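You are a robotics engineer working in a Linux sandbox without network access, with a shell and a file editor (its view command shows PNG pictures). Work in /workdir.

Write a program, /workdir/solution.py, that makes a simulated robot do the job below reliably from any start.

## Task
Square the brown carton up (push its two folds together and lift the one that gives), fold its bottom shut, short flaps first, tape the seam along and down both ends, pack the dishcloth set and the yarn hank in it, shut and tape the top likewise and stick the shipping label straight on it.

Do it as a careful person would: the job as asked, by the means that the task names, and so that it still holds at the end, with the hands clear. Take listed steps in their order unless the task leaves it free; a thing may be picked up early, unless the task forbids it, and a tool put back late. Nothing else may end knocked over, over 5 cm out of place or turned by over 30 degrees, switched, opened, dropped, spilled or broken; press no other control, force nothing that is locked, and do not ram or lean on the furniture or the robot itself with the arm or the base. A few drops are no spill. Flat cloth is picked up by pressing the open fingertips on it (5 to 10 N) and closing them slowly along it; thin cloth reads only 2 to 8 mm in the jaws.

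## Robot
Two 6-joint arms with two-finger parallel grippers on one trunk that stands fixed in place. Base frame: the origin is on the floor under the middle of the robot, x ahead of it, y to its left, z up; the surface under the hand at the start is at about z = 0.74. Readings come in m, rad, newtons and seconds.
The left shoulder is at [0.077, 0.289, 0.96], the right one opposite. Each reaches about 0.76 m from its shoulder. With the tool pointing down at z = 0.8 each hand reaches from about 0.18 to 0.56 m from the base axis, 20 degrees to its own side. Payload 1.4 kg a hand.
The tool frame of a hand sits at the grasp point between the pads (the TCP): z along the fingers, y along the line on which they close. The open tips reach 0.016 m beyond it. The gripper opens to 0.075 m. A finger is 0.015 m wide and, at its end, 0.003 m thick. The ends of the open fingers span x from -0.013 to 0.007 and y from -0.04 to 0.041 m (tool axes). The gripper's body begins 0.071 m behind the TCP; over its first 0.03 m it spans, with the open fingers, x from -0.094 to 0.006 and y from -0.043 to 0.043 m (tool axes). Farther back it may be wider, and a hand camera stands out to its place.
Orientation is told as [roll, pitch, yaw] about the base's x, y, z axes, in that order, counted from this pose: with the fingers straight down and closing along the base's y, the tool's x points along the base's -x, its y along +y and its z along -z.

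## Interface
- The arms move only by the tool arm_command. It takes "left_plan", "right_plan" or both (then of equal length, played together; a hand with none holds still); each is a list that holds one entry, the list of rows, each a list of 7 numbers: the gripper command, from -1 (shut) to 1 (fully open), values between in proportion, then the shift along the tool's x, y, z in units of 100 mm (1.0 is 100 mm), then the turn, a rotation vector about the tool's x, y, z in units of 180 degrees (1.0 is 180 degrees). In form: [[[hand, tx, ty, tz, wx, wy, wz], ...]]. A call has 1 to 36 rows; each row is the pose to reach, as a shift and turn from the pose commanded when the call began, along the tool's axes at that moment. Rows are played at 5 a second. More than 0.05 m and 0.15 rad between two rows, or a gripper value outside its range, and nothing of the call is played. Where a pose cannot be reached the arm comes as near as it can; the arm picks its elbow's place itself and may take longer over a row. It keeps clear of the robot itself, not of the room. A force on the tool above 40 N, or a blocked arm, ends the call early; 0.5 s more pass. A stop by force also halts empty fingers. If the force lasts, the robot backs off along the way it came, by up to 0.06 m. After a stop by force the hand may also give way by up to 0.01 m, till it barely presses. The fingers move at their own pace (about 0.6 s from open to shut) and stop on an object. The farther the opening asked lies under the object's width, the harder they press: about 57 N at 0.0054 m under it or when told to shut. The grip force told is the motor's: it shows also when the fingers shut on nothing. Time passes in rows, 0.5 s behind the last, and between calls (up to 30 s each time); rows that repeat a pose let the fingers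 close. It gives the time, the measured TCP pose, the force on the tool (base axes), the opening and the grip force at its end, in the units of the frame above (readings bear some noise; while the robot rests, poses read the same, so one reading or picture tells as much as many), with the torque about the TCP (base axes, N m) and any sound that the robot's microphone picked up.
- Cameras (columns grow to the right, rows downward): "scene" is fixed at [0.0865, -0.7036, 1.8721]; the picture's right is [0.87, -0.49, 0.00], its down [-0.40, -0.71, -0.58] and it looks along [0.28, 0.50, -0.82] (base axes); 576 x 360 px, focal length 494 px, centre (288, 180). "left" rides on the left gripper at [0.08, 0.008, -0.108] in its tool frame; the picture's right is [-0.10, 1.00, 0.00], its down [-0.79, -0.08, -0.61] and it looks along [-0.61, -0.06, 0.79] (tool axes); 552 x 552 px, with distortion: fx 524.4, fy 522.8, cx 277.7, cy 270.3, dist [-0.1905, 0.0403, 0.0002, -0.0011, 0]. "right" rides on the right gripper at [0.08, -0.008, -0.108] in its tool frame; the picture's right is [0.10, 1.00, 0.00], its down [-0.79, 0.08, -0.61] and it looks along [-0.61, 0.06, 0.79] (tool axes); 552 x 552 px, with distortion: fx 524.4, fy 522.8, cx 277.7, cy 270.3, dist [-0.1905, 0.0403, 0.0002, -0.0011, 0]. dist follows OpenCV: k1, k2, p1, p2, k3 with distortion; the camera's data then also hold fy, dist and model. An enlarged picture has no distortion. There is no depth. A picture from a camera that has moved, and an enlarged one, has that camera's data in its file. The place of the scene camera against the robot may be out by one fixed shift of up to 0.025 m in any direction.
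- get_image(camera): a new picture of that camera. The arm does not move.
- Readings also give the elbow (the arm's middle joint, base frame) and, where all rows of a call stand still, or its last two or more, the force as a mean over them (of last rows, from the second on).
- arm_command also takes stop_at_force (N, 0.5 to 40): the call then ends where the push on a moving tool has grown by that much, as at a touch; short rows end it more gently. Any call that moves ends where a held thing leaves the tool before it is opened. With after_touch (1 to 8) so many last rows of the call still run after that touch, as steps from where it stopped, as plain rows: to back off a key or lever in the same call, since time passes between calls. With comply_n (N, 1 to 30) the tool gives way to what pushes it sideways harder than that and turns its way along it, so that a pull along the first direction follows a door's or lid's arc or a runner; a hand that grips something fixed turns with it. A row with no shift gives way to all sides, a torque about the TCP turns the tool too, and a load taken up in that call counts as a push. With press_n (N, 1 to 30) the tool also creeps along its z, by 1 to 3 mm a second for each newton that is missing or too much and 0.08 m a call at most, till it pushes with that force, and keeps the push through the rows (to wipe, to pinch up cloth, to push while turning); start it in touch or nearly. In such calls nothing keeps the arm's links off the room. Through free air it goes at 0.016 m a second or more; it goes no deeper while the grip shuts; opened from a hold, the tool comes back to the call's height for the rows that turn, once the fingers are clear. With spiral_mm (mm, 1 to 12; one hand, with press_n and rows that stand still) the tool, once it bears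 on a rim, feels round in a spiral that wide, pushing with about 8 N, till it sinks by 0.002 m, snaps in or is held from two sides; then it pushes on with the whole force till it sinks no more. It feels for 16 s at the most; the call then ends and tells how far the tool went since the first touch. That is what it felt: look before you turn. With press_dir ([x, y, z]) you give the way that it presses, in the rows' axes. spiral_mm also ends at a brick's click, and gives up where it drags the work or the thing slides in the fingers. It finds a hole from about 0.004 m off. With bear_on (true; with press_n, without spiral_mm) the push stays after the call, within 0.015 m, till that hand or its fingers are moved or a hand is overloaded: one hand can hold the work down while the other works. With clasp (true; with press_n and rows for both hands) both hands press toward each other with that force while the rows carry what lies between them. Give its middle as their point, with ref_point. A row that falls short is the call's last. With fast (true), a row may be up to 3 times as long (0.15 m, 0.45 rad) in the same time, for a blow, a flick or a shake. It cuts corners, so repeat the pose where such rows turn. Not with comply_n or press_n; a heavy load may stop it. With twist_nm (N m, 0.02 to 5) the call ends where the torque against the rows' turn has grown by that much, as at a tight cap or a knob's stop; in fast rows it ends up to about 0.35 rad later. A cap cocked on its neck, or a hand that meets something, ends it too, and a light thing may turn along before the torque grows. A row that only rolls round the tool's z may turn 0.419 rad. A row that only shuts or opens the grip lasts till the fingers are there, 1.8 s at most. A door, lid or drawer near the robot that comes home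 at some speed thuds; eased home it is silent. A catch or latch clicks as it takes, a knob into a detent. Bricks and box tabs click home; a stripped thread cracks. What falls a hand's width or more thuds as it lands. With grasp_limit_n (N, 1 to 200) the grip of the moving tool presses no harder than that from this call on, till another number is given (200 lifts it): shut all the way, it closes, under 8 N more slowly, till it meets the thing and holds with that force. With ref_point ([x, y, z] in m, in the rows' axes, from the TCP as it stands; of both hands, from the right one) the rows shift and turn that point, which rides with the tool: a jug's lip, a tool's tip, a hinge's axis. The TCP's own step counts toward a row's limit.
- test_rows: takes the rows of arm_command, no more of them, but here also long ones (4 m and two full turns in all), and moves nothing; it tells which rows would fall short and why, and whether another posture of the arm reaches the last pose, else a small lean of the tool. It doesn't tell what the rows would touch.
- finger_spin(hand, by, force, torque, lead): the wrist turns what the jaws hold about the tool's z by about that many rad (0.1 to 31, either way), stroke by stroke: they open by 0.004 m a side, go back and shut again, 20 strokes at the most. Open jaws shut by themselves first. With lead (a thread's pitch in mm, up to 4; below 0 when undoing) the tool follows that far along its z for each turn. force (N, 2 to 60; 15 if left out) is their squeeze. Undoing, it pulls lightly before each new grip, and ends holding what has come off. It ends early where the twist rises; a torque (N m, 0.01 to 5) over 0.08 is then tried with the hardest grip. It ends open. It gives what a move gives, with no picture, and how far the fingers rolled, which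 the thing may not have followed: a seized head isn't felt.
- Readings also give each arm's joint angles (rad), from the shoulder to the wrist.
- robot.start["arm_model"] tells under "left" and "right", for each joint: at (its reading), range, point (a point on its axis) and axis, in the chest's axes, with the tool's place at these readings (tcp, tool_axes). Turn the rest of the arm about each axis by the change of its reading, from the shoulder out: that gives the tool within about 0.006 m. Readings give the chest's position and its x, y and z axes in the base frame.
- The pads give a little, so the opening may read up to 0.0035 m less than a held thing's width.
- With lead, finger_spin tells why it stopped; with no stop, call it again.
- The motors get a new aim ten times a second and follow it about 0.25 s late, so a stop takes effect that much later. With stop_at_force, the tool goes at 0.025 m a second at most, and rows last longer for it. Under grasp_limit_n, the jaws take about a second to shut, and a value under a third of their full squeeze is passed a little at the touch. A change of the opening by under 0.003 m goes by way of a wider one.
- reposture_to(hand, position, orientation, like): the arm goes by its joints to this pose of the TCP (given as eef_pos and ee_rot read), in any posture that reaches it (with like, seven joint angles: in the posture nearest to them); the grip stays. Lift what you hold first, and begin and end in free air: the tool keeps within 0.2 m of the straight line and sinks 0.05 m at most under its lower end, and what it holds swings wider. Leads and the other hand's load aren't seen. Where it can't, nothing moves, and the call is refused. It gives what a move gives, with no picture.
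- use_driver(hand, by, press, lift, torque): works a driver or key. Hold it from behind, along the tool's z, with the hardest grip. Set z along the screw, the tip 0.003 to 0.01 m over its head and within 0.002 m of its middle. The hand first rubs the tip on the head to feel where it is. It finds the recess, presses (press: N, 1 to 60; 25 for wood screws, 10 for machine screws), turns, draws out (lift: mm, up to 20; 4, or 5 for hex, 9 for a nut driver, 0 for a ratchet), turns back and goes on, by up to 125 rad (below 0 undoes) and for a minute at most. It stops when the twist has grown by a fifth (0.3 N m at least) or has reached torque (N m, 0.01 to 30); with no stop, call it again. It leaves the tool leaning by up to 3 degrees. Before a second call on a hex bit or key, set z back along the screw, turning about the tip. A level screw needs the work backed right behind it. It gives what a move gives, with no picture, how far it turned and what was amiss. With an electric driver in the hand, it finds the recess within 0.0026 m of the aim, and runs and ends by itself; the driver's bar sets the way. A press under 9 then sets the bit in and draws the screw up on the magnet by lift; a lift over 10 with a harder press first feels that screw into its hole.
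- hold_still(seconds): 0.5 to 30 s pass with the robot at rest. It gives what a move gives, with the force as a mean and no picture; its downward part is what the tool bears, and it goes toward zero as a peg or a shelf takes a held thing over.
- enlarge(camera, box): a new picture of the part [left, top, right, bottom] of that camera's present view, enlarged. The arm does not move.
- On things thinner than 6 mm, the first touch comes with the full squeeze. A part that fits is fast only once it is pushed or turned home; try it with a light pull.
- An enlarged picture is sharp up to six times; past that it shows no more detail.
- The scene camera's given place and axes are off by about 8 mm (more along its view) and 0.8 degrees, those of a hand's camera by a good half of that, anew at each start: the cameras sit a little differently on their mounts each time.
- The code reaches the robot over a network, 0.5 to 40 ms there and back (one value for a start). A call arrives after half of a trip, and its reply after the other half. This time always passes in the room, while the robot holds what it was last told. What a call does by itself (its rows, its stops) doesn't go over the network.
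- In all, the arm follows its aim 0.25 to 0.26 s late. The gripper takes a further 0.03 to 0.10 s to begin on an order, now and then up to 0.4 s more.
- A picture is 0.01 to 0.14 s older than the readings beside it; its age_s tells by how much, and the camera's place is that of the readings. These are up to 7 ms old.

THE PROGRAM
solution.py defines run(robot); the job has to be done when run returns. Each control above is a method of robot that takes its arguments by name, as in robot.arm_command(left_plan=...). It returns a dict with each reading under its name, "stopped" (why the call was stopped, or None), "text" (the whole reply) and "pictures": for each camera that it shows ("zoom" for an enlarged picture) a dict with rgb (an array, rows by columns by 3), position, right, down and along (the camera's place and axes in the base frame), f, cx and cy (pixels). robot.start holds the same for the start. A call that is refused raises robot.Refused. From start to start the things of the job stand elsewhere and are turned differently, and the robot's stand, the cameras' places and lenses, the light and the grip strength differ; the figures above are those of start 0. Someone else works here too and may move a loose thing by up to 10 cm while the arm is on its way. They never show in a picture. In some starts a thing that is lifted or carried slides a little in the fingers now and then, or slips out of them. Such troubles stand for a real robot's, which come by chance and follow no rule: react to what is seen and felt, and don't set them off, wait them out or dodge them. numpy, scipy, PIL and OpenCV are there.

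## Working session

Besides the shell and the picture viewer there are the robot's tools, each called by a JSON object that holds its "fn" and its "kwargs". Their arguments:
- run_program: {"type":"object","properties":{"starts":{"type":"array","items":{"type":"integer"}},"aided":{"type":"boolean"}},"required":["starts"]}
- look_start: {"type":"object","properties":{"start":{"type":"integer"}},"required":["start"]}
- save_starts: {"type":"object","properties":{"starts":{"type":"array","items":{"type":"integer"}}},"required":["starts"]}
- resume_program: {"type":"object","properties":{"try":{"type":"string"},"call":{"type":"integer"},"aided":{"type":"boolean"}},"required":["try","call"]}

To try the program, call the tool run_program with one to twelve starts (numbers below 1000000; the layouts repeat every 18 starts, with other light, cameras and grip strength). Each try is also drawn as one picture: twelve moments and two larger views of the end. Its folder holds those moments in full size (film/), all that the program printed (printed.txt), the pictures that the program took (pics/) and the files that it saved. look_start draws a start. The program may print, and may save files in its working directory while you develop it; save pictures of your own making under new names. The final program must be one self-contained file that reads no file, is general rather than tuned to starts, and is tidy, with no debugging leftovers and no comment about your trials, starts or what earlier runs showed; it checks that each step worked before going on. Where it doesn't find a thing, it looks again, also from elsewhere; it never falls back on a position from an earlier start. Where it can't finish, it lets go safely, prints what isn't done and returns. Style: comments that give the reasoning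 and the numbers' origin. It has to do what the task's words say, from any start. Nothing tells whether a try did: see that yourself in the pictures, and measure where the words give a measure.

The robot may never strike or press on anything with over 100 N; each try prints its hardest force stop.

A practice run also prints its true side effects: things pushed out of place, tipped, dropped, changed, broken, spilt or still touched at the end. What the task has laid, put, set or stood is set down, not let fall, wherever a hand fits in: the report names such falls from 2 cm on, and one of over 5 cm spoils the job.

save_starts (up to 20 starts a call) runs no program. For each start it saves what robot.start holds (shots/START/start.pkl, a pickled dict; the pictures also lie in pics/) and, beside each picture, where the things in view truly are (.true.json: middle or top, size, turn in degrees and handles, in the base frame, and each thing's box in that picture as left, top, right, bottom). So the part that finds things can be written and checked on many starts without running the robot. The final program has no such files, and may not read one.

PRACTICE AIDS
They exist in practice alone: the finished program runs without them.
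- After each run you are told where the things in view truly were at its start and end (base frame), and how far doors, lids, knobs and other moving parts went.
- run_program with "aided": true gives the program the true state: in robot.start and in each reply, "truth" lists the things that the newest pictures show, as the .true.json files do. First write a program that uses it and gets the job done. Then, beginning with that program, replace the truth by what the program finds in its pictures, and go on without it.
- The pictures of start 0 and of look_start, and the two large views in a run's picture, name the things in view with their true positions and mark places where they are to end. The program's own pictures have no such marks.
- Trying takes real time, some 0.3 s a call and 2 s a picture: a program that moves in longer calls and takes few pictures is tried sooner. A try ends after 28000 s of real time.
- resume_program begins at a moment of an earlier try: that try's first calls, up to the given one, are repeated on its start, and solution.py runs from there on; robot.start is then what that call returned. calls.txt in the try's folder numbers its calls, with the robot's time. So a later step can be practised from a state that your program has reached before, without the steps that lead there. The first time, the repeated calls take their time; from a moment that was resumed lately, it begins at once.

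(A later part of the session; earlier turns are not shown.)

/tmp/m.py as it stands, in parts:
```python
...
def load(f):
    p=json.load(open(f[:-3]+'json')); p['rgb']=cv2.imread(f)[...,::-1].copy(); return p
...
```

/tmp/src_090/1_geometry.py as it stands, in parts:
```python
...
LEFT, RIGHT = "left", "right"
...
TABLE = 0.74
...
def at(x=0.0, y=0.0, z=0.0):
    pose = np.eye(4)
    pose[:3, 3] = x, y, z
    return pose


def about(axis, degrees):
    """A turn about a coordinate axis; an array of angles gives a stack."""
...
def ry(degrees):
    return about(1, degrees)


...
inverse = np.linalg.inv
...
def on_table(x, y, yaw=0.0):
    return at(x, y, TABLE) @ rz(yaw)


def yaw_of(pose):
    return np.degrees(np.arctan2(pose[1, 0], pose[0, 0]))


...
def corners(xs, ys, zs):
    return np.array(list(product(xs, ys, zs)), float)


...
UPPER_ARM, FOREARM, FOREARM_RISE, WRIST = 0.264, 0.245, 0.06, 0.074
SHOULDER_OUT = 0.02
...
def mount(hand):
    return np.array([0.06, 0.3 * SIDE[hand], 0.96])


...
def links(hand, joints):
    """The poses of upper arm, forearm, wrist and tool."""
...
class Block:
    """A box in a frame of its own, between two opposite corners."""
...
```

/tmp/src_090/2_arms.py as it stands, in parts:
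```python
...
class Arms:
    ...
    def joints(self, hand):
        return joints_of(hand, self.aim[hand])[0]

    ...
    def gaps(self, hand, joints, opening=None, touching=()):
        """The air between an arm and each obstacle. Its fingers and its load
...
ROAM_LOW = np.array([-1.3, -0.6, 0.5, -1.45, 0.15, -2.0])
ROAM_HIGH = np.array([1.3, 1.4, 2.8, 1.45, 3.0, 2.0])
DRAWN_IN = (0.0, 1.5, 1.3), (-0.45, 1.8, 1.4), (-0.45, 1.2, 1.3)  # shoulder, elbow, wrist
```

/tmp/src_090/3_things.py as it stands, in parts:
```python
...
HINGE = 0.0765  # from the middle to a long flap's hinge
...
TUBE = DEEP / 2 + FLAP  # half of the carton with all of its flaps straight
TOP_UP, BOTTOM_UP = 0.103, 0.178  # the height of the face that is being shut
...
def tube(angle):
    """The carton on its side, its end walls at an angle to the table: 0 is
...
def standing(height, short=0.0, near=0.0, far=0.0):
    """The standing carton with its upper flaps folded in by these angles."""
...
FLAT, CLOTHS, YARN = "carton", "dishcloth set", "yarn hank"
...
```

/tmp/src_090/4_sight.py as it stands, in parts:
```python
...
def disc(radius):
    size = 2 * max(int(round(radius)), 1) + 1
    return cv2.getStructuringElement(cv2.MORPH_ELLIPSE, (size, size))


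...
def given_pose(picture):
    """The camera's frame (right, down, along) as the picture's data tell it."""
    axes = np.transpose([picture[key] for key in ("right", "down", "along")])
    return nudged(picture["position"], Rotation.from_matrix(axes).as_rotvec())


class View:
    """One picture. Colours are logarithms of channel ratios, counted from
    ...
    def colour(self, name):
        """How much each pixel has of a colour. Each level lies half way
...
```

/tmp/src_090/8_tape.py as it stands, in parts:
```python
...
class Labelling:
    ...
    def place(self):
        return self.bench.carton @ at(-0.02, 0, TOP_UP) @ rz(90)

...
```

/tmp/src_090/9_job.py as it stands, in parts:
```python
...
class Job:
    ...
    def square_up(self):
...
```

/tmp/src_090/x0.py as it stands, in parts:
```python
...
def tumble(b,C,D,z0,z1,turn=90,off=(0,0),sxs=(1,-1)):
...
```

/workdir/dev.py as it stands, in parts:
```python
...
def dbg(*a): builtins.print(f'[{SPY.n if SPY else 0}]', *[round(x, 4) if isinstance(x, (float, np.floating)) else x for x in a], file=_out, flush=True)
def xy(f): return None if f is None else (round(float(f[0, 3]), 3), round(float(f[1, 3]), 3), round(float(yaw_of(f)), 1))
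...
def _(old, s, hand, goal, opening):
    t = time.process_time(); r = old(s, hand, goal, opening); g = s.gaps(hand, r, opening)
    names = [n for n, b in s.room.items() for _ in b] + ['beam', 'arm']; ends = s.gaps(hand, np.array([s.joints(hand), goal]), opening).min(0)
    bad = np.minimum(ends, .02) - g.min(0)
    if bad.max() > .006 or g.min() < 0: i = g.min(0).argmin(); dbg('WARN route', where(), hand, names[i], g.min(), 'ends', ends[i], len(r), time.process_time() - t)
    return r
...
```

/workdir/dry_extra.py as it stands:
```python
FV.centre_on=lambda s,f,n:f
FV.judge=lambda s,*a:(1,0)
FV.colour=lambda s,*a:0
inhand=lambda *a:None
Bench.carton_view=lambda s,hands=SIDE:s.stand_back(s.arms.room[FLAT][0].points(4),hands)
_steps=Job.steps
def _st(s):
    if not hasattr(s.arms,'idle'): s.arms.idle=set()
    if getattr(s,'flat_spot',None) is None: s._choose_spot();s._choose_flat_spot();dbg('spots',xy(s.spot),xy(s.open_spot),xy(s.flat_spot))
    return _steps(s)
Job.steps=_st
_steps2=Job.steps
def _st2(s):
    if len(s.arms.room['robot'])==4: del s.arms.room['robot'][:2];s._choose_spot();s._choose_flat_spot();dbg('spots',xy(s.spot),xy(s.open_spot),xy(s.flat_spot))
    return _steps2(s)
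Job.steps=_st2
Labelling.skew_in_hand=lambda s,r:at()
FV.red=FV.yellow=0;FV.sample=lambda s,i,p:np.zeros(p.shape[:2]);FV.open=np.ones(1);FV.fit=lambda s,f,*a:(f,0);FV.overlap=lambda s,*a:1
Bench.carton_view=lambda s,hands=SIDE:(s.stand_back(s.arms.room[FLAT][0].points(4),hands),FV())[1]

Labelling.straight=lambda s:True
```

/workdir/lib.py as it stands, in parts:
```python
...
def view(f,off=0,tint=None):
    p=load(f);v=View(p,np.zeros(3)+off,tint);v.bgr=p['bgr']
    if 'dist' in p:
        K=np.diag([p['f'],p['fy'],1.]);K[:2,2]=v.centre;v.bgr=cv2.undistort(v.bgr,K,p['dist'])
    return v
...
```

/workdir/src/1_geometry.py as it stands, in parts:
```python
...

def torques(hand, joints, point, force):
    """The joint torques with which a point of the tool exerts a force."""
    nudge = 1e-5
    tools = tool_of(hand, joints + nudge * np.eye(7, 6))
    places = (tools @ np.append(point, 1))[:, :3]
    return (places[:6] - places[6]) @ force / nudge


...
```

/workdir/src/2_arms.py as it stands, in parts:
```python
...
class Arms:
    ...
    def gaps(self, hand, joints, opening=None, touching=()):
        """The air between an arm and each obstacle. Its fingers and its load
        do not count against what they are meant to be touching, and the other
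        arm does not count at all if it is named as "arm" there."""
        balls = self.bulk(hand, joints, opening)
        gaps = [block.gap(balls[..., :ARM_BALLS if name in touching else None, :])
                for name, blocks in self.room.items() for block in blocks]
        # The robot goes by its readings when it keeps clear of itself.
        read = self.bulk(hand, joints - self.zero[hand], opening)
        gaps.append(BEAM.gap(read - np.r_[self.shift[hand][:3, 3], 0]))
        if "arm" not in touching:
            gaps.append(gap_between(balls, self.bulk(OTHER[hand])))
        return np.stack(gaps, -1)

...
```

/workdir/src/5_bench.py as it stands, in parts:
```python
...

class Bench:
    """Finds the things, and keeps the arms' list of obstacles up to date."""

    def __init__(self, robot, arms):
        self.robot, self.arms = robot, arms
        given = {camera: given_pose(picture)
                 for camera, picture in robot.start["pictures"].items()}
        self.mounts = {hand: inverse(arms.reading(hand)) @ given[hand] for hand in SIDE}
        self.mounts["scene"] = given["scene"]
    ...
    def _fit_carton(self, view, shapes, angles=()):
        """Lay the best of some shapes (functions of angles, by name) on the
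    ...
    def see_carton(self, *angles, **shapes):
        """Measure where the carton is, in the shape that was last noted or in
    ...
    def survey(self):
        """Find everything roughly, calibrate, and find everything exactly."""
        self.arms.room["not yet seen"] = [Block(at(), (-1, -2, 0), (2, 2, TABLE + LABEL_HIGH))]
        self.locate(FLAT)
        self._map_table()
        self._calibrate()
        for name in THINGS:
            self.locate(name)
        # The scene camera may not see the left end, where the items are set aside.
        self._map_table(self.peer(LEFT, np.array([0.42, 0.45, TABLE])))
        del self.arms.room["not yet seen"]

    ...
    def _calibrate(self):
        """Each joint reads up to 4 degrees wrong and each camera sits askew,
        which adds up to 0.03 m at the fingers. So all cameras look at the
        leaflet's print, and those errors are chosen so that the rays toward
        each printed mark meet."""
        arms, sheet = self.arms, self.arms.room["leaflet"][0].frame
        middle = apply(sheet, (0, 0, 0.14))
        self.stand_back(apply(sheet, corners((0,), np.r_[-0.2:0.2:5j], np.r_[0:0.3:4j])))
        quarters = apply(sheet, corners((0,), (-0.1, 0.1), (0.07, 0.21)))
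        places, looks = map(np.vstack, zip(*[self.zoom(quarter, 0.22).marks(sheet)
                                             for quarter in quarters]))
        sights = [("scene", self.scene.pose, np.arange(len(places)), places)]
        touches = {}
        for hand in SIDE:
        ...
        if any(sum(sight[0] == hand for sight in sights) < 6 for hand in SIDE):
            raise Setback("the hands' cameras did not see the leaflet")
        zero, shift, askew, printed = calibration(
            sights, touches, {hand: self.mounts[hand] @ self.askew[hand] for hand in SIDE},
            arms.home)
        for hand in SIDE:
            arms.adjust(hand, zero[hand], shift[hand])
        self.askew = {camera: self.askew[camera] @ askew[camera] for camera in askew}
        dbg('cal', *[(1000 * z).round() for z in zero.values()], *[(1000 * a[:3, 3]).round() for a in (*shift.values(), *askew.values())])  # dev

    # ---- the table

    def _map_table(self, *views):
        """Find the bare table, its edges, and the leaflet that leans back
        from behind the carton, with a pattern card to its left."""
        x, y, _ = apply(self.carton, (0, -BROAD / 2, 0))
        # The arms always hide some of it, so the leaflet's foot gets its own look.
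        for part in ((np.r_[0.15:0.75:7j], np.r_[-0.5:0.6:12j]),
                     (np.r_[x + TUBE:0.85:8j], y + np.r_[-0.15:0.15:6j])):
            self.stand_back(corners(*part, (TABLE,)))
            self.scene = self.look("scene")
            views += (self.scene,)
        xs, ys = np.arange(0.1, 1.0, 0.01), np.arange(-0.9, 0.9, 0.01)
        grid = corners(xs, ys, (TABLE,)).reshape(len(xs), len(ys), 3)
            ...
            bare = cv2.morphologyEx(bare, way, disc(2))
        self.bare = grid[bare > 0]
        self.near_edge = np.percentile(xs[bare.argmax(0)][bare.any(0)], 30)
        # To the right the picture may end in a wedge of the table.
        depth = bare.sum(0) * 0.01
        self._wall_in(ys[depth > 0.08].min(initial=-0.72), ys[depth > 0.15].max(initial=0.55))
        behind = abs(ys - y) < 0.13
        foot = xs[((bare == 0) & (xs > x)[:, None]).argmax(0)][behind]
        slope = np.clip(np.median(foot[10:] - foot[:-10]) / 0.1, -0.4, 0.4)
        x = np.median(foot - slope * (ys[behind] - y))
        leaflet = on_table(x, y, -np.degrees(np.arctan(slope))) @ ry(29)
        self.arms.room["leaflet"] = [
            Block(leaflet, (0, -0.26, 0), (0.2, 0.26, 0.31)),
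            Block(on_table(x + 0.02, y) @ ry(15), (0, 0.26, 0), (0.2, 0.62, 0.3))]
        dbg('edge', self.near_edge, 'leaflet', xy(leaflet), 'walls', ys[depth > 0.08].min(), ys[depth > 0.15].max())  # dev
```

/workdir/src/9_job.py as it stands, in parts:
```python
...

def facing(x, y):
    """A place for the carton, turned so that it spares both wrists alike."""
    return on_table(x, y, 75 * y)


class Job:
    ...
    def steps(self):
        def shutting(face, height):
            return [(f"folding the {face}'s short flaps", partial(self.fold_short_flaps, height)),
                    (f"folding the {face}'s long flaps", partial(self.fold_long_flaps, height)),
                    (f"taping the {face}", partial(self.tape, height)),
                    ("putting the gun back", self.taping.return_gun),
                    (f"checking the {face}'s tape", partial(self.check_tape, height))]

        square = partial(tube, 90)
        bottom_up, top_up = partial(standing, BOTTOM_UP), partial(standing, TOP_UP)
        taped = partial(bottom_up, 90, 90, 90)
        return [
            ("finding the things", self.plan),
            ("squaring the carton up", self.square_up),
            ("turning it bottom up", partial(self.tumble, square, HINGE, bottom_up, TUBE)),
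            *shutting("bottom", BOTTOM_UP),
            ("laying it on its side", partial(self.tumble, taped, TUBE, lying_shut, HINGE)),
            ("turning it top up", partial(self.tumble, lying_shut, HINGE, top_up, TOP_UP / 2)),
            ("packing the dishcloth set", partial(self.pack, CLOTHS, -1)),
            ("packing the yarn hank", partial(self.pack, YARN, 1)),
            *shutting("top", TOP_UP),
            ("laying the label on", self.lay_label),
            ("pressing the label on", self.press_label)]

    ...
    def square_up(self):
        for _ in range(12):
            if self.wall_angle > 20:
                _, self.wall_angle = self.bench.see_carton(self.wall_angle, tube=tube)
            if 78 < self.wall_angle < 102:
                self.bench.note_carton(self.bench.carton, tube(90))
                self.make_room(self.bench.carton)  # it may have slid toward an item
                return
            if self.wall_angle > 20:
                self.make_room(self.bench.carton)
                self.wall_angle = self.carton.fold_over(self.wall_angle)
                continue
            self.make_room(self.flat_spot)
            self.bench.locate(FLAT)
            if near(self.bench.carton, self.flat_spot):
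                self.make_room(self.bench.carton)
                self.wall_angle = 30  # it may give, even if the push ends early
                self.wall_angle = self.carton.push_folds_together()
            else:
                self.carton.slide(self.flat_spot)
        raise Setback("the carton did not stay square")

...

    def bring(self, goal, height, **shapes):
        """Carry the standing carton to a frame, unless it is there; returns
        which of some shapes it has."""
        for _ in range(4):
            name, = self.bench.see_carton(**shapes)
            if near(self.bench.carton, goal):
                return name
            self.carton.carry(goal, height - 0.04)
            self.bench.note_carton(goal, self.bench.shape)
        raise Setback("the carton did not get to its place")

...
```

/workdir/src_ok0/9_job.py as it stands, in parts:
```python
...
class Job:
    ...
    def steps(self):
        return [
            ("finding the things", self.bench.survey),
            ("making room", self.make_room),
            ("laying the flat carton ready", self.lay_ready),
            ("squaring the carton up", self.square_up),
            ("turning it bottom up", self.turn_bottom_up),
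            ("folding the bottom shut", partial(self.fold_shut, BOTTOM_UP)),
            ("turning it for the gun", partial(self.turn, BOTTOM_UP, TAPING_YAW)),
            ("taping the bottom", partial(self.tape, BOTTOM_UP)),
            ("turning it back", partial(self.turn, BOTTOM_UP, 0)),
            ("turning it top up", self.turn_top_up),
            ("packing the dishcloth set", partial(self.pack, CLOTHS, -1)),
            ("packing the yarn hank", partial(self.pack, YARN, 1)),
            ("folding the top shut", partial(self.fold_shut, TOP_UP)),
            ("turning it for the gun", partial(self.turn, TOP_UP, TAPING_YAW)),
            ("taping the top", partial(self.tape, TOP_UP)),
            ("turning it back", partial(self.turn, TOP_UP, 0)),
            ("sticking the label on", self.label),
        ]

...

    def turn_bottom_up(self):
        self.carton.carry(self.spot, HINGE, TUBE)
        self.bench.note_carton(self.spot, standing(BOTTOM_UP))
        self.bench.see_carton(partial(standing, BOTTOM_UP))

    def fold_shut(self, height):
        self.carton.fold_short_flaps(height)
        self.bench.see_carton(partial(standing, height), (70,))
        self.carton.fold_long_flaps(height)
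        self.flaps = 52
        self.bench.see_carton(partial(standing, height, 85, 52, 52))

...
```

```bash
cd /workdir && cat > /tmp/c2.py <<'E'
import pickle,sys,numpy as np
sys.path.insert(0,'/workdir')
import solution as S
R=pickle.load(open('/tmp/meet.pkl','rb'))
rows=[]
for p,P,sheet,t,pc in R:
    s=int(p.split('start')[1].split('/')[0])
    A=np.c_[np.ones(len(P)),P[:,1],P[:,2]-S.TABLE]
    c=S.least_squares(lambda c:A@c-P[:,0],np.zeros(3),loss='soft_l1',f_scale=0.001).x
    r=abs(A@c-P[:,0]); on=r<0.005
    rows.append((s%18,s,'n %d out %d foot %.3f yaw %.1f lean %.1f y %.2f %.2f sheet %.2f %.2f'%(len(P),(~on).sum(),c[0],-np.degrees(np.arctan(c[1])),np.degrees(np.arctan(c[2])),P[on,1].min(),P[on,1].max(),*sheet[:2,3])))
last=None
for r in sorted(rows):
    if r[:2]!=last: print(*r)
    last=r[:2]
E
python3 /tmp/c2.py
```

```text
0 36 n 158 out 0 foot 0.744 yaw -1.8 lean 30.8 y -0.32 0.05 sheet 0.77 -0.11
0 54 n 171 out 0 foot 0.743 yaw -1.9 lean 31.0 y -0.31 0.05 sheet 0.76 -0.14
0 72 n 161 out 0 foot 0.746 yaw -2.1 lean 31.0 y -0.32 0.04 sheet 0.73 -0.12
0 90 n 183 out 0 foot 0.749 yaw -1.8 lean 31.0 y -0.32 0.04 sheet 0.75 -0.15
1 1 n 194 out 0 foot 0.714 yaw 7.1 lean 31.3 y -0.27 0.10 sheet 0.74 -0.13
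1 37 n 165 out 0 foot 0.713 yaw 7.5 lean 31.3 y -0.27 0.07 sheet 0.75 -0.10
1 55 n 214 out 0 foot 0.713 yaw 6.6 lean 31.3 y -0.27 0.08 sheet 0.78 -0.10
1 73 n 144 out 0 foot 0.713 yaw 7.0 lean 31.4 y -0.27 0.07 sheet 0.75 -0.14
1 91 n 139 out 0 foot 0.714 yaw 6.9 lean 31.2 y -0.27 0.09 sheet 0.74 -0.13
2 38 n 92 out 0 foot 0.595 yaw 2.2 lean 30.5 y -0.14 0.15 sheet 0.59 0.03
2 56 n 111 out 0 foot 0.597 yaw 2.6 lean 30.5 y -0.15 0.16 sheet 0.61 0.08
2 74 n 131 out 0 foot 0.598 yaw 2.6 lean 30.6 y -0.16 0.16 sheet 0.59 0.08
2 92 n 76 out 0 foot 0.596 yaw 2.3 lean 30.6 y -0.18 0.15 sheet 0.62 0.06
2 128 n 244 out 0 foot 0.596 yaw 2.6 lean 30.7 y -0.21 0.16 sheet 0.60 0.04
3 39 n 210 out 0 foot 0.592 yaw 1.2 lean 31.0 y -0.26 0.12 sheet 0.60 -0.08
3 57 n 174 out 0 foot 0.593 yaw 0.8 lean 30.7 y -0.26 0.08 sheet 0.64 -0.08
3 75 n 168 out 0 foot 0.592 yaw 1.0 lean 30.8 y -0.25 0.11 sheet 0.61 -0.08
3 93 n 200 out 0 foot 0.593 yaw 1.0 lean 30.9 y -0.26 0.11 sheet 0.61 -0.11
4 40 n 159 out 0 foot 0.756 yaw 0.2 lean 30.3 y -0.06 0.31 sheet 0.79 0.08
4 58 n 161 out 0 foot 0.754 yaw -0.3 lean 30.7 y -0.06 0.30 sheet 0.74 0.11
4 76 n 159 out 0 foot 0.753 yaw -0.4 lean 30.8 y -0.06 0.31 sheet 0.77 0.10
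4 94 n 158 out 0 foot 0.752 yaw -0.3 lean 30.5 y -0.10 0.30 sheet 0.77 0.09
5 41 n 142 out 0 foot 0.708 yaw -0.1 lean 30.8 y -0.07 0.30 sheet 0.71 0.14
5 59 n 141 out 0 foot 0.707 yaw 0.0 lean 30.6 y -0.07 0.26 sheet 0.72 0.06
5 77 n 84 out 0 foot 0.708 yaw 0.3 lean 30.9 y -0.08 0.30 sheet 0.72 0.09
5 95 n 146 out 0 foot 0.707 yaw 0.2 lean 30.8 y -0.06 0.30 sheet 0.72 0.09
6 42 n 211 out 0 foot 0.654 yaw -3.9 lean 31.0 y -0.17 0.19 sheet 0.67 -0.05
6 60 n 136 out 0 foot 0.654 yaw -3.7 lean 31.1 y -0.17 0.17 sheet 0.66 -0.06
6 78 n 140 out 0 foot 0.653 yaw -3.8 lean 31.1 y -0.20 0.19 sheet 0.63 -0.07
6 96 n 188 out 0 foot 0.658 yaw -3.9 lean 30.9 y -0.20 0.17 sheet 0.69 -0.08
7 43 n 138 out 0 foot 0.718 yaw 0.9 lean 30.1 y -0.14 0.20 sheet 0.72 -0.02
7 61 n 128 out 0 foot 0.717 yaw 0.7 lean 30.2 y -0.18 0.21 sheet 0.72 -0.01
7 79 n 142 out 0 foot 0.717 yaw 0.5 lean 30.5 y -0.15 0.21 sheet 0.77 -0.03
8 44 n 169 out 0 foot 0.629 yaw 0.7 lean 30.9 y -0.27 0.10 sheet 0.66 -0.04
8 62 n 206 out 0 foot 0.628 yaw 0.3 lean 30.8 y -0.27 0.10 sheet 0.65 -0.07
8 80 n 162 out 0 foot 0.626 yaw 0.1 lean 30.8 y -0.24 0.09 sheet 0.65 -0.04
9 9 n 136 out 0 foot 0.680 yaw 3.3 lean 30.8 y -0.08 0.27 sheet 0.69 0.13
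9 45 n 176 out 0 foot 0.679 yaw 3.1 lean 30.6 y -0.09 0.26 sheet 0.69 0.11
9 63 n 76 out 0 foot 0.679 yaw 2.9 lean 30.5 y -0.10 0.26 sheet 0.71 0.14
9 81 n 182 out 0 foot 0.680 yaw 3.6 lean 30.6 y -0.09 0.27 sheet 0.67 0.11
10 46 n 160 out 0 foot 0.708 yaw -0.7 lean 30.7 y -0.26 0.11 sheet 0.75 -0.11
10 64 n 142 out 0 foot 0.707 yaw -0.1 lean 30.6 y -0.26 0.11 sheet 0.72 -0.09
10 82 n 198 out 0 foot 0.709 yaw -0.7 lean 30.6 y -0.26 0.11 sheet 0.72 -0.10
11 11 n 159 out 0 foot 0.678 yaw 0.2 lean 31.0 y -0.11 0.25 sheet 0.68 0.04
11 47 n 187 out 0 foot 0.679 yaw 0.1 lean 30.6 y -0.11 0.24 sheet 0.70 0.06
11 65 n 176 out 0 foot 0.679 yaw -0.2 lean 30.7 y -0.12 0.25 sheet 0.73 0.06
11 83 n 160 out 0 foot 0.680 yaw 0.3 lean 30.6 y -0.11 0.24 sheet 0.69 0.03
12 48 n 237 out 0 foot 0.689 yaw -6.4 lean 30.6 y -0.23 0.13 sheet 0.72 0.00
12 66 n 164 out 0 foot 0.691 yaw -6.1 lean 30.4 y -0.19 0.15 sheet 0.69 0.04
12 84 n 192 out 0 foot 0.690 yaw -6.3 lean 30.8 y -0.23 0.14 sheet 0.75 0.02
13 13 n 177 out 0 foot 0.776 yaw 11.5 lean 31.3 y -0.13 0.23 sheet 0.77 0.04
13 49 n 164 out 0 foot 0.775 yaw 11.0 lean 30.9 y -0.13 0.22 sheet 0.76 0.05
13 67 n 147 out 0 foot 0.777 yaw 11.0 lean 31.2 y -0.12 0.22 sheet 0.77 0.07
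13 85 n 135 out 0 foot 0.778 yaw 11.2 lean 31.0 y -0.13 0.23 sheet 0.80 0.06
13 103 n 163 out 0 foot 0.776 yaw 11.0 lean 31.1 y -0.13 0.22 sheet 0.77 0.07
14 50 n 182 out 0 foot 0.584 yaw 5.0 lean 31.1 y -0.19 0.17 sheet 0.60 -0.01
14 68 n 174 out 0 foot 0.585 yaw 4.6 lean 31.1 y -0.21 0.16 sheet 0.62 0.00
14 86 n 221 out 0 foot 0.585 yaw 5.1 lean 31.2 y -0.20 0.16 sheet 0.61 0.00
15 15 n 151 out 0 foot 0.769 yaw 0.1 lean 30.4 y -0.13 0.22 sheet 0.76 0.08
15 51 n 132 out 0 foot 0.769 yaw -0.3 lean 29.9 y -0.10 0.22 sheet 0.81 0.05
15 69 n 181 out 0 foot 0.769 yaw -0.2 lean 30.3 y -0.13 0.24 sheet 0.77 0.04
15 87 n 139 out 0 foot 0.771 yaw 0.1 lean 30.4 y -0.13 0.24 sheet 0.79 0.05
16 52 n 111 out 0 foot 0.654 yaw -5.7 lean 30.8 y -0.23 0.10 sheet 0.68 0.02
16 70 n 130 out 0 foot 0.658 yaw -5.7 lean 30.9 y -0.21 0.11 sheet 0.65 0.02
16 88 n 152 out 0 foot 0.657 yaw -6.0 lean 30.7 y -0.22 0.11 sheet 0.68 0.01
17 53 n 189 out 0 foot 0.713 yaw -0.7 lean 30.8 y -0.17 0.19 sheet 0.77 0.08
17 71 n 145 out 0 foot 0.712 yaw -0.8 lean 30.8 y -0.17 0.19 sheet 0.72 0.09
17 89 n 144 out 0 foot 0.710 yaw -1.0 lean 30.8 y -0.18 0.20 sheet 0.74 0.01
```

```bash
cd /workdir && sed -n '/def carton_view/,/def see_carton/p' src/5_bench.py; cat /tmp/m.py | head -30; grep -n "def fit" -A40 src/4_sight.py; sed -n '/    def set_down/,/    def pack/p' src/6_handling.py
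```

```text
    def carton_view(self, hands=SIDE):
        """The scene camera's picture of the carton, past arms drawn in."""
        points = self.arms.room[FLAT][0].points(4)
        self.stand_back(points, hands)
        view = self.zoom(points.mean(0), 0.5)
        # What shows within it may be table, packed things or label: that is left out.
        solid = cv2.morphologyEx(np.uint8(view.colour("board") > 0.5), cv2.MORPH_CLOSE, disc(3))
        solid[view.outline(self.carton, self.shape) > view.open] = 1  # behind an arm
        view.open[binary_fill_holes(solid) > solid] = 0
        return view

    def _fit_carton(self, view, shapes, angles=()):
        """Lay the best of some shapes (functions of angles, by name) on the
        carton's picture; returns the overlap, the frame, its name and angles."""
        board, fits = view.colour("board"), []
        # The later guesses are for a carton that has been moved.
        for x, y in ((0, 0), (0.07, 0), (-0.07, 0), (0, 0.07), (0, -0.07)):
            for name, shape_of in shapes.items():
                frame, bent = view.fit(self.carton @ at(x, y), lambda *a: [shape_of(*a)],
                                       [board], angles)
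                # Where the picture hardly tells them apart, the noted shape wins.
                noted = np.array_equal(np.vstack(shape_of(*angles)), np.vstack(self.shape))
                overlap = view.overlap(frame, shape_of(*bent), board) - 0.025 * (not noted)
                fits.append((overlap, frame, name, bent))
            best = max(fits, key=lambda fit: fit[0])
            if best[0] > 0.92:
                break
        dbg('carton', xy(best[1]), *best[2:], 'iou', *['%.3f' % f[0] for f in fits], true()); snap('carton', view, (best[1], shapes[best[2]](*best[3])))  # dev
        return best

    def see_carton(self, *angles, **shapes):
import sys,json,glob,pickle; sys.path.insert(0,'/workdir')
from solution import *
def load(f):
    p=json.load(open(f[:-3]+'json')); p['rgb']=cv2.imread(f)[...,::-1].copy(); return p
def data(run,calrun=None):
    sheet=pickle.load(open(f'{calrun or run}/cal.pkl','rb'))[1]
    fs=sorted(glob.glob(run+'/pics/*.png'))[3:]
    i=[k for k,f in enumerate(fs) if f.endswith('left.png')][0]
    out=[]
    for f in fs[i-4:i+20]:
        p=load(f); out.append(View(p,given_pose(p),None).marks(sheet))
    return sheet,out
if __name__=='__main__':
    last=lambda s:[f[:-8] for f in sorted(glob.glob(f'runs/*_start{s}/cal.pkl')) if glob.glob(f[:-8]+'/pics/*.png')][-1]
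    for s in (117,63,81,92,38,23,70,86):
        try: sheet,out=data('runs/089_start117',last(9)) if s==117 else data(last(s))
        except IndexError: print(s,'no pics'); continue
        Q=corners((0,),(-0.1,0.1),(0.07,0.21))
        for mode in (0,1):
            Z=[(p[k],l[k]) for i,(p,l) in enumerate(out[:4]) for k in [cKDTree(Q).query(p)[1]==i if mode else slice(None)]]
            P,L=map(np.vstack,zip(*Z))
            print(s,mode,len(P),[len(same_marks(P,L,*o)[0]) for o in out[4:]])
149:    def fit(self, frame, shapes_of, images, angles=(), stride=0.01):
150-        """Shift and turn a frame on the table, and change the shapes' angles,
151-        till each shape covers the most of its colour and the least else. Nearly
152-        black pixels (fingers, deep shade) count neither way."""
153-        lit = above(self.light, -0.9, 0.2)
154-        worths = [np.float32((image - (1 - image) * lit) * self.open).ravel() for image in images]
155-
156-        def unpack(x):
157-            moved = frame @ at(*x[:2] * stride) @ rz(400 * stride * x[2])
158-            return moved, np.add(angles, 10 * x[3:])
159-
160-        def cost(x):
161-            moved, bent = unpack(x)
162-            return -sum(worth @ self.outline(moved, shape).ravel()
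163-                        for worth, shape in zip(worths, shapes_of(*bent)))
164-
165-        x = np.zeros(3 + len(angles))
166-        for size in (1.5, -1.0, 0.4):
167-            simplex = x + size * np.eye(len(x) + 1, len(x))
168-            x = minimize(cost, x, method="Nelder-Mead", options={
169-                "initial_simplex": simplex, "xatol": 0.03, "fatol": 1e9}).x
170-        return unpack(x)
171-
172-    def search(self, thing, middle, reach):
173-        """The best place for a thing within a reach of a point: its colours
174-        are mapped as from above, and its plan is tried at every turn."""
175-        cell = 0.004
176-        half = int(length(np.array(thing.blocks)[..., :2]).max() / cell) + 5
177-        steps = cell * np.arange(-half - int(reach / cell), half + int(reach / cell) + 1)
178-        maps = []
179-        for name, shape in thing.looks:
180-            height = TABLE + np.vstack(shape)[:, 2].mean()
181-            grid = np.stack(np.broadcast_arrays(
182-                middle[0] + steps, middle[1] + steps[:, None], height), -1)
183-            maps.append(self.sample(self.colour(name), grid, unseen=0.2))
184-        best = -np.inf, None
185-        for yaw in range(0, thing.symmetry, 8):
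186-            score = 0
187-            for plan, (_, shape) in zip(maps, thing.looks):
188-                inner = paint((2 * half + 1,) * 2, [
189-                    half + apply(rz(yaw), part)[:, :2] / cell for part in shape])
    def set_down(self, needed):
        """Set the item down on the nearest bare place that is out of some
        blocks and where an upright hand can take it again."""
        arms, bench = self.arms, self.bench
        name, hold = arms.load[LEFT].name, self.hold
        old, bare = bench.place[name], cKDTree(bench.bare)
        plan = corners(np.r_[-0.1:0.1:5j], (-0.035, 0.035), (0,))
        blocks = needed + [b for other in (*THINGS, "leaflet", "walls")
                           for b in arms.room.get(other, ())]

        def crowding(frame):
            points = apply(frame, plan)
            air = min(block.distance(points + (0, 0, 0.025)).min() for block in blocks)
            off_table = max(bare.query(points)[0].max() - 0.008, 0)
            return 40 * (max(0.03 - air, 0) + off_table) + apart(frame, old)

        def poses(frame):
            return [raised(frame @ h, z) for h in (hold, item_way(flip)[-1])
                    for z in (0, HOVER)]

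        flip = 0 if hold[0, 0] < 0 else 180
        frames = [on_table(x, y, yaw + flip) for x, y, yaw in product(
            np.arange(0.22, 0.56, 0.03), np.arange(0.1, 0.65, 0.03), range(-90, 91, 30))]
        frames = [f for f in frames if arms.solve(LEFT, poses(f))[1].min() > 0.1]
        options = [(f,) for f in sorted(frames or [old], key=crowding)[:60]]
        frame, = arms.choose(LEFT, options, poses, WIDE, ("table",), crowding)
        dbg('shift', name, xy(old), xy(frame), crowding(frame))  # dev
        arms.travel(LEFT, raised(frame @ hold, HOVER))
        inhand(LEFT, name, hold)  # dev
        arms.move({LEFT: frame @ hold}, push={LEFT: (0, 0, -2)}, speed=0.06)
        self.release(LEFT, WIDE)
        arms.move({LEFT: raised(frame @ hold, HOVER)})
        bench.note(name, frame)

    def _in_carton(self, z, side=0.0):
        """The hand with an item at a height over the carton's floor, toward its
        near (-1) or its far (1) wall. The hand is too broad to stand upright
        there, so it leans to the middle. High up, the wrist only gets there if
        the fingers point outward."""
        pose = self.bench.carton @ tool_at(0.034 * side, 0, item_way()[-1][2, 3] + z,
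                                           lean=14 * side, spin=-90)
        pivot = at(*pose[:3, 3]) @ rz(bearing(LEFT, pose[:3, 3]))
        tilted = pivot @ ry(-np.arange(0, 26, 2)) @ inverse(pivot) @ pose
        return tilted[np.minimum(self.arms.solve(LEFT, tilted)[1], 0.06).argmax()]

    def pack(self, name, side):
```

```bash
cd /workdir && cat > /tmp/e.py <<'E'
import sys; sys.path.insert(0,'/workdir'); from ed import *
# leaflet from its print
sub(5,'''        self._map_table()
        self._calibrate()
''','''        self._note_leaflet(self._map_table())
        self._note_leaflet(leaflet_foot(self._calibrate()))
''')
sub(5,'''        each printed mark meet."""
''','''        each printed mark meet. Returns where these marks are."""
''')
sub(5,'''askew.values())])  # dev
''','''askew.values())])  # dev
        return printed
''')
sub(5,'''        """Find the bare table, its edges, and the leaflet that leans back
        from behind the carton, with a pattern card to its left."""
''','''        """Find the bare table and its edges. Returns a frame where it ends
        behind the carton, which is roughly the leaflet's foot."""
''')
sub(5,'''/ 0.1, -0.4, 0.4)
        x = np.median(foot - slope * (ys[behind] - y))
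        leaflet = on_table(x, y, -np.degrees(np.arctan(slope))) @ ry(29)
        self.arms.room["leaflet"] = [
            Block(leaflet, (0, -0.26, 0), (0.2, 0.26, 0.31)),
            Block(on_table(x + 0.02, y) @ ry(15), (0, 0.26, 0), (0.2, 0.62, 0.3))]
        dbg('edge', self.near_edge, 'leaflet', xy(leaflet), 'walls', ys[depth > 0.08].min(), ys[depth > 0.15].max())  # dev
''','''/ 0.1, -0.2, 0.2)
        x = np.median(foot - slope * (ys[behind] - y))
        return on_table(x, y, -np.degrees(np.arctan(slope)))

    def _note_leaflet(self, foot):
        """The leaflet leans back from its foot, and so does a pattern card to its left."""
        x, y, _ = foot[:3, 3]
        self.arms.room["leaflet"] = [
            Block(foot @ ry(31), (0, -0.26, 0), (0.2, 0.26, 0.31)),
            Block(on_table(x + 0.02, y) @ ry(15), (0, 0.26, 0), (0.2, 0.62, 0.3))]
        dbg('edge', self.near_edge, 'leaflet', xy(foot))  # dev
''')
sub(5,'''class Bench:''','''def leaflet_foot(printed):
    """A frame in the middle of the leaflet's lower edge, from points of its
    print. It is 0.42 m wide, and the print reaches nearly to its left edge."""
    x, y, z = np.transpose(printed - (0, 0, TABLE))
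    ahead, slope, _ = least_squares(lambda plane: plane[0] + plane[1] * y + plane[2] * z - x,
                                    np.zeros(3), loss="soft_l1", f_scale=0.001).x
    middle = np.percentile(y, 99) - 0.19
    return on_table(ahead + slope * middle, middle, -np.degrees(np.arctan(slope)))


class Bench:''')
# shoulder axis
sub(1,'''def torques(hand, joints, point, force):''','''def wrist_out(joints):
    """How far the wrist's centre is out from the axis that the arm swings about."""
    upper, fore, wrist = np.moveaxis(np.cumsum(joints[..., 1:4], -1), -1, 0)
    return (SHOULDER_OUT + UPPER_ARM * np.sin(upper) + FOREARM * np.sin(fore)
            - FOREARM_RISE * np.cos(fore) + WRIST * np.sin(wrist))


def torques(hand, joints, point, force):''')
sub(2,'''        if "arm" not in touching:
            gaps.append(''','''        # With the wrist over the shoulder, a pose no longer tells how the arm is swung.
        gaps.append(wrist_out(joints) - 0.035)
        if "arm" not in touching:
            gaps.append(''')
# out of square again
sub(9,'''        square = partial(tube, 90)
        bottom_up, top_up = partial(standing, BOTTOM_UP), partial(standing, TOP_UP)
        taped = partial(bottom_up, 90, 90, 90)
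''','''        taped, top_up = partial(standing, BOTTOM_UP, 90, 90, 90), partial(standing, TOP_UP)
''')
sub(9,'partial(self.tumble, square, HINGE, bottom_up, TUBE))','self.turn_bottom_up)')
sub(9,'''            if 78 < self.wall_angle < 102:
''','''            if is_square(self.wall_angle):
''')
sub(9,'''def facing(x, y):''','''def is_square(wall_angle):
    """Near enough for the short flaps to go in, which then lock the corners."""
    return abs(wall_angle - 90) < 12


def facing(x, y):''')
sub(9,'''    def bring(self, goal''','''    def turn_bottom_up(self):
        """Till a flap is folded, a touch can put the carton out of square again."""
        bottom_up = partial(standing, BOTTOM_UP)
        shape, angle = self.bench.see_carton(90, lying=tube, standing=lambda _: bottom_up())
        if shape == "lying":
            self.wall_angle = angle
            if not is_square(angle):
                self.square_up()
            self.tumble(partial(tube, 90), HINGE, bottom_up, TUBE)

    def bring(self, goal''')
E
python3 /tmp/e.py; sed -i "s/\['beam', 'arm'\]/['beam', 'axis', 'arm']/g" dev.py; grep -n "beam'" dry*.py | head; sed -n '/^def tube/,/^def [a-z]/p' src/3_things.py; grep -n "def note_carton" -A12 src/5_bench.py; python3 build.py final; cat > /tmp/t.py <<'E'
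import sys; sys.path.insert(0,'/tmp')
from m import *
import inspect; print(inspect.getsource(View.__init__)[:900]); print(inspect.getsource(Bench.__init__))
E
python3 /tmp/t.py
```

```text
dry_patch.py:16:    r=old(s,hand,pose,push);names=[n for n,b in s.room.items() for _ in b]+['beam','arm']
def tube(angle):
    """The carton on its side, its end walls at an angle to the table: 0 is
    flat, 90 square. Like every shape here, a list of convex parts."""
    lower = corners((-TUBE, TUBE), (-LONG / 2, LONG / 2), (0, BOARD))
    upper = lower + apply(rx(-angle), (0, -BROAD, 0)) + (0, 0, BOARD)
    return [lower, upper] + [
        apply(at(0, way * LONG / 2, BOARD) @ rx(-angle),
              corners((BOARD - TUBE, TUBE - BOARD), (-BROAD, 0), (0, way * BOARD)))
        for way in (-1, 1)]


def lying_shut():
206:    def note_carton(self, frame, shape):
207-        points = np.vstack(shape)
208-        self.place[FLAT], self.shape = frame, shape
209-        self.arms.room[FLAT] = [Block(frame, points.min(0), points.max(0))]
210-
211-    def carton_view(self, hands=SIDE):
212-        """The scene camera's picture of the carton, past arms drawn in."""
213-        points = self.arms.room[FLAT][0].points(4)
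214-        self.stand_back(points, hands)
215-        view = self.zoom(points.mean(0), 0.5)
216-        # What shows within it may be table, packed things or label: that is left out.
217-        solid = cv2.morphologyEx(np.uint8(view.colour("board") > 0.5), cv2.MORPH_CLOSE, disc(3))
218-        solid[view.outline(self.carton, self.shape) > view.open] = 1  # behind an arm
UNKNOWN start __init__ 311
UNKNOWN lastindex _play 498
UNKNOWN start __init__ 1083
UNKNOWN start __init__ 1087
    def __init__(self, picture, pose, tint):
        rgb = picture["rgb"]
        self.size = rgb.shape[:2]
        self.pose, self.origin, self.axes = pose, pose[:3, 3], pose[:3, :3].T
        self.focal = picture["f"]
        self.centre = np.array([picture["cx"], picture["cy"]])
        if "dist" in picture:
            lens = np.diag([self.focal, picture["fy"], 1.0])
            lens[:2, 2] = self.centre
            rgb = cv2.undistort(rgb, lens, np.array(picture["dist"], float))
        rgb = cv2.GaussianBlur(rgb.astype(np.float32), (0, 0), 1)
        r, g, b = np.moveaxis(np.log(rgb + 4), -1, 0)
        tones = np.stack([r - g, g - b, g], -1)
        green = (r - g < 0.05) & (abs(2 * g - r - b - 0.25) < 0.11) & (g > 4.2)
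        enough = tint is None or green.mean() > 0.08
        self.tint = np.median(tones[green], 0) if enough else tint
        self.red, self.yellow, self.light =
    def __init__(self, robot, arms):
        self.robot, self.arms = robot, arms
        given = {camera: given_pose(picture)
                 for camera, picture in robot.start["pictures"].items()}
        self.mounts = {hand: inverse(arms.reading(hand)) @ given[hand] for hand in SIDE}
        self.mounts["scene"] = given["scene"]
        self.askew = dict.fromkeys(self.mounts, at())  # cameras on their mounts
        self.scene = View(robot.start["pictures"]["scene"], given["scene"], None)
        self.tint = dict.fromkeys(self.mounts, self.scene.tint)
        self.place = {}
        self.shape = THINGS[FLAT].looks[0][1]  # the carton's, as it was last seen
        self.suspected = at()  # where it last seemed to have been moved
        self.bare = self.near_edge = None
        self._wall_in(-0.6, 0.55)
```

```bash
cd /workdir && sed -i "s/\['beam','arm'\]/['beam','axis','arm']/" dry_patch.py; cat > /tmp/t.py <<'E'
import sys; sys.path.insert(0,'/tmp')
from m import *
b=Bench.__new__(Bench); b.place={FLAT:on_table(0.42,0.08)}; b.shape=tube(88)
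for n in (199,222,227):
    p=load(f'runs/090_start126/pics/{n}_zoom.png'); view=View(p,given_pose(p),None)
    solid = cv2.morphologyEx(np.uint8(view.colour("board") > 0.5), cv2.MORPH_CLOSE, disc(3))
    view.open[binary_fill_holes(solid) > solid] = 0
    o,f,name,bent=b._fit_carton(view,dict(lying=tube,standing=lambda _:standing(BOTTOM_UP)),(90,))
    print(n,round(o,3),f[:2,3].round(3),round(yaw_of(f),1),name,bent); b.place[FLAT]=f; b.shape=tube(90)
R=pickle.load(open('/tmp/meet.pkl','rb'))
for p,P,sheet,t,pc in R:
    if t: F=inverse(on_table(*t['centre'][:2],t['yaw']+90))@leaflet_foot(P); print(F[:2,3].round(3),round(yaw_of(F),1))
q=np.random.default_rng(0).uniform(ROAM_LOW,ROAM_HIGH,(5,6)); W=(links(LEFT,q)[2]@at(WRIST))[:,:3,3]-mount(LEFT); print(np.hypot(W[:,0],W[:,1]).round(3),wrist_out(q).round(3))
print([wrist_out(np.array([0,*d,0,0])) for d in DRAWN_IN])
E
python3 /tmp/t.py; python3 build.py
```

```text
199 0.917 [0.451 0.133] 3.5 lying [98.7443352]
222 0.958 [0.428 0.116] 6.8 lying [66.17332271]
227 0.957 [0.428 0.123] 6.8 lying [64.80733738]
[-0.105  0.025] 0.1
[-0.102  0.034] -0.6
[-0.098 -0.012] 0.1
[-0.105  0.024] 0.1
[-0.109 -0.001] 0.2
[-0.102  0.034] -0.5
[-0.098 -0.018] 0.1
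[-0.1   -0.003] 0.3
[-0.102  0.028] -1.0
[-0.101  0.019] 0.6
[0.021 0.347 0.183 0.2   0.098] [0.021 0.347 0.183 0.2   0.098]
[np.float64(0.2849311627294681), np.float64(0.15932383384845675), np.float64(0.0939340783467926)]
UNKNOWN lastindex _play 498
UNKNOWN cost calibration 1061
```

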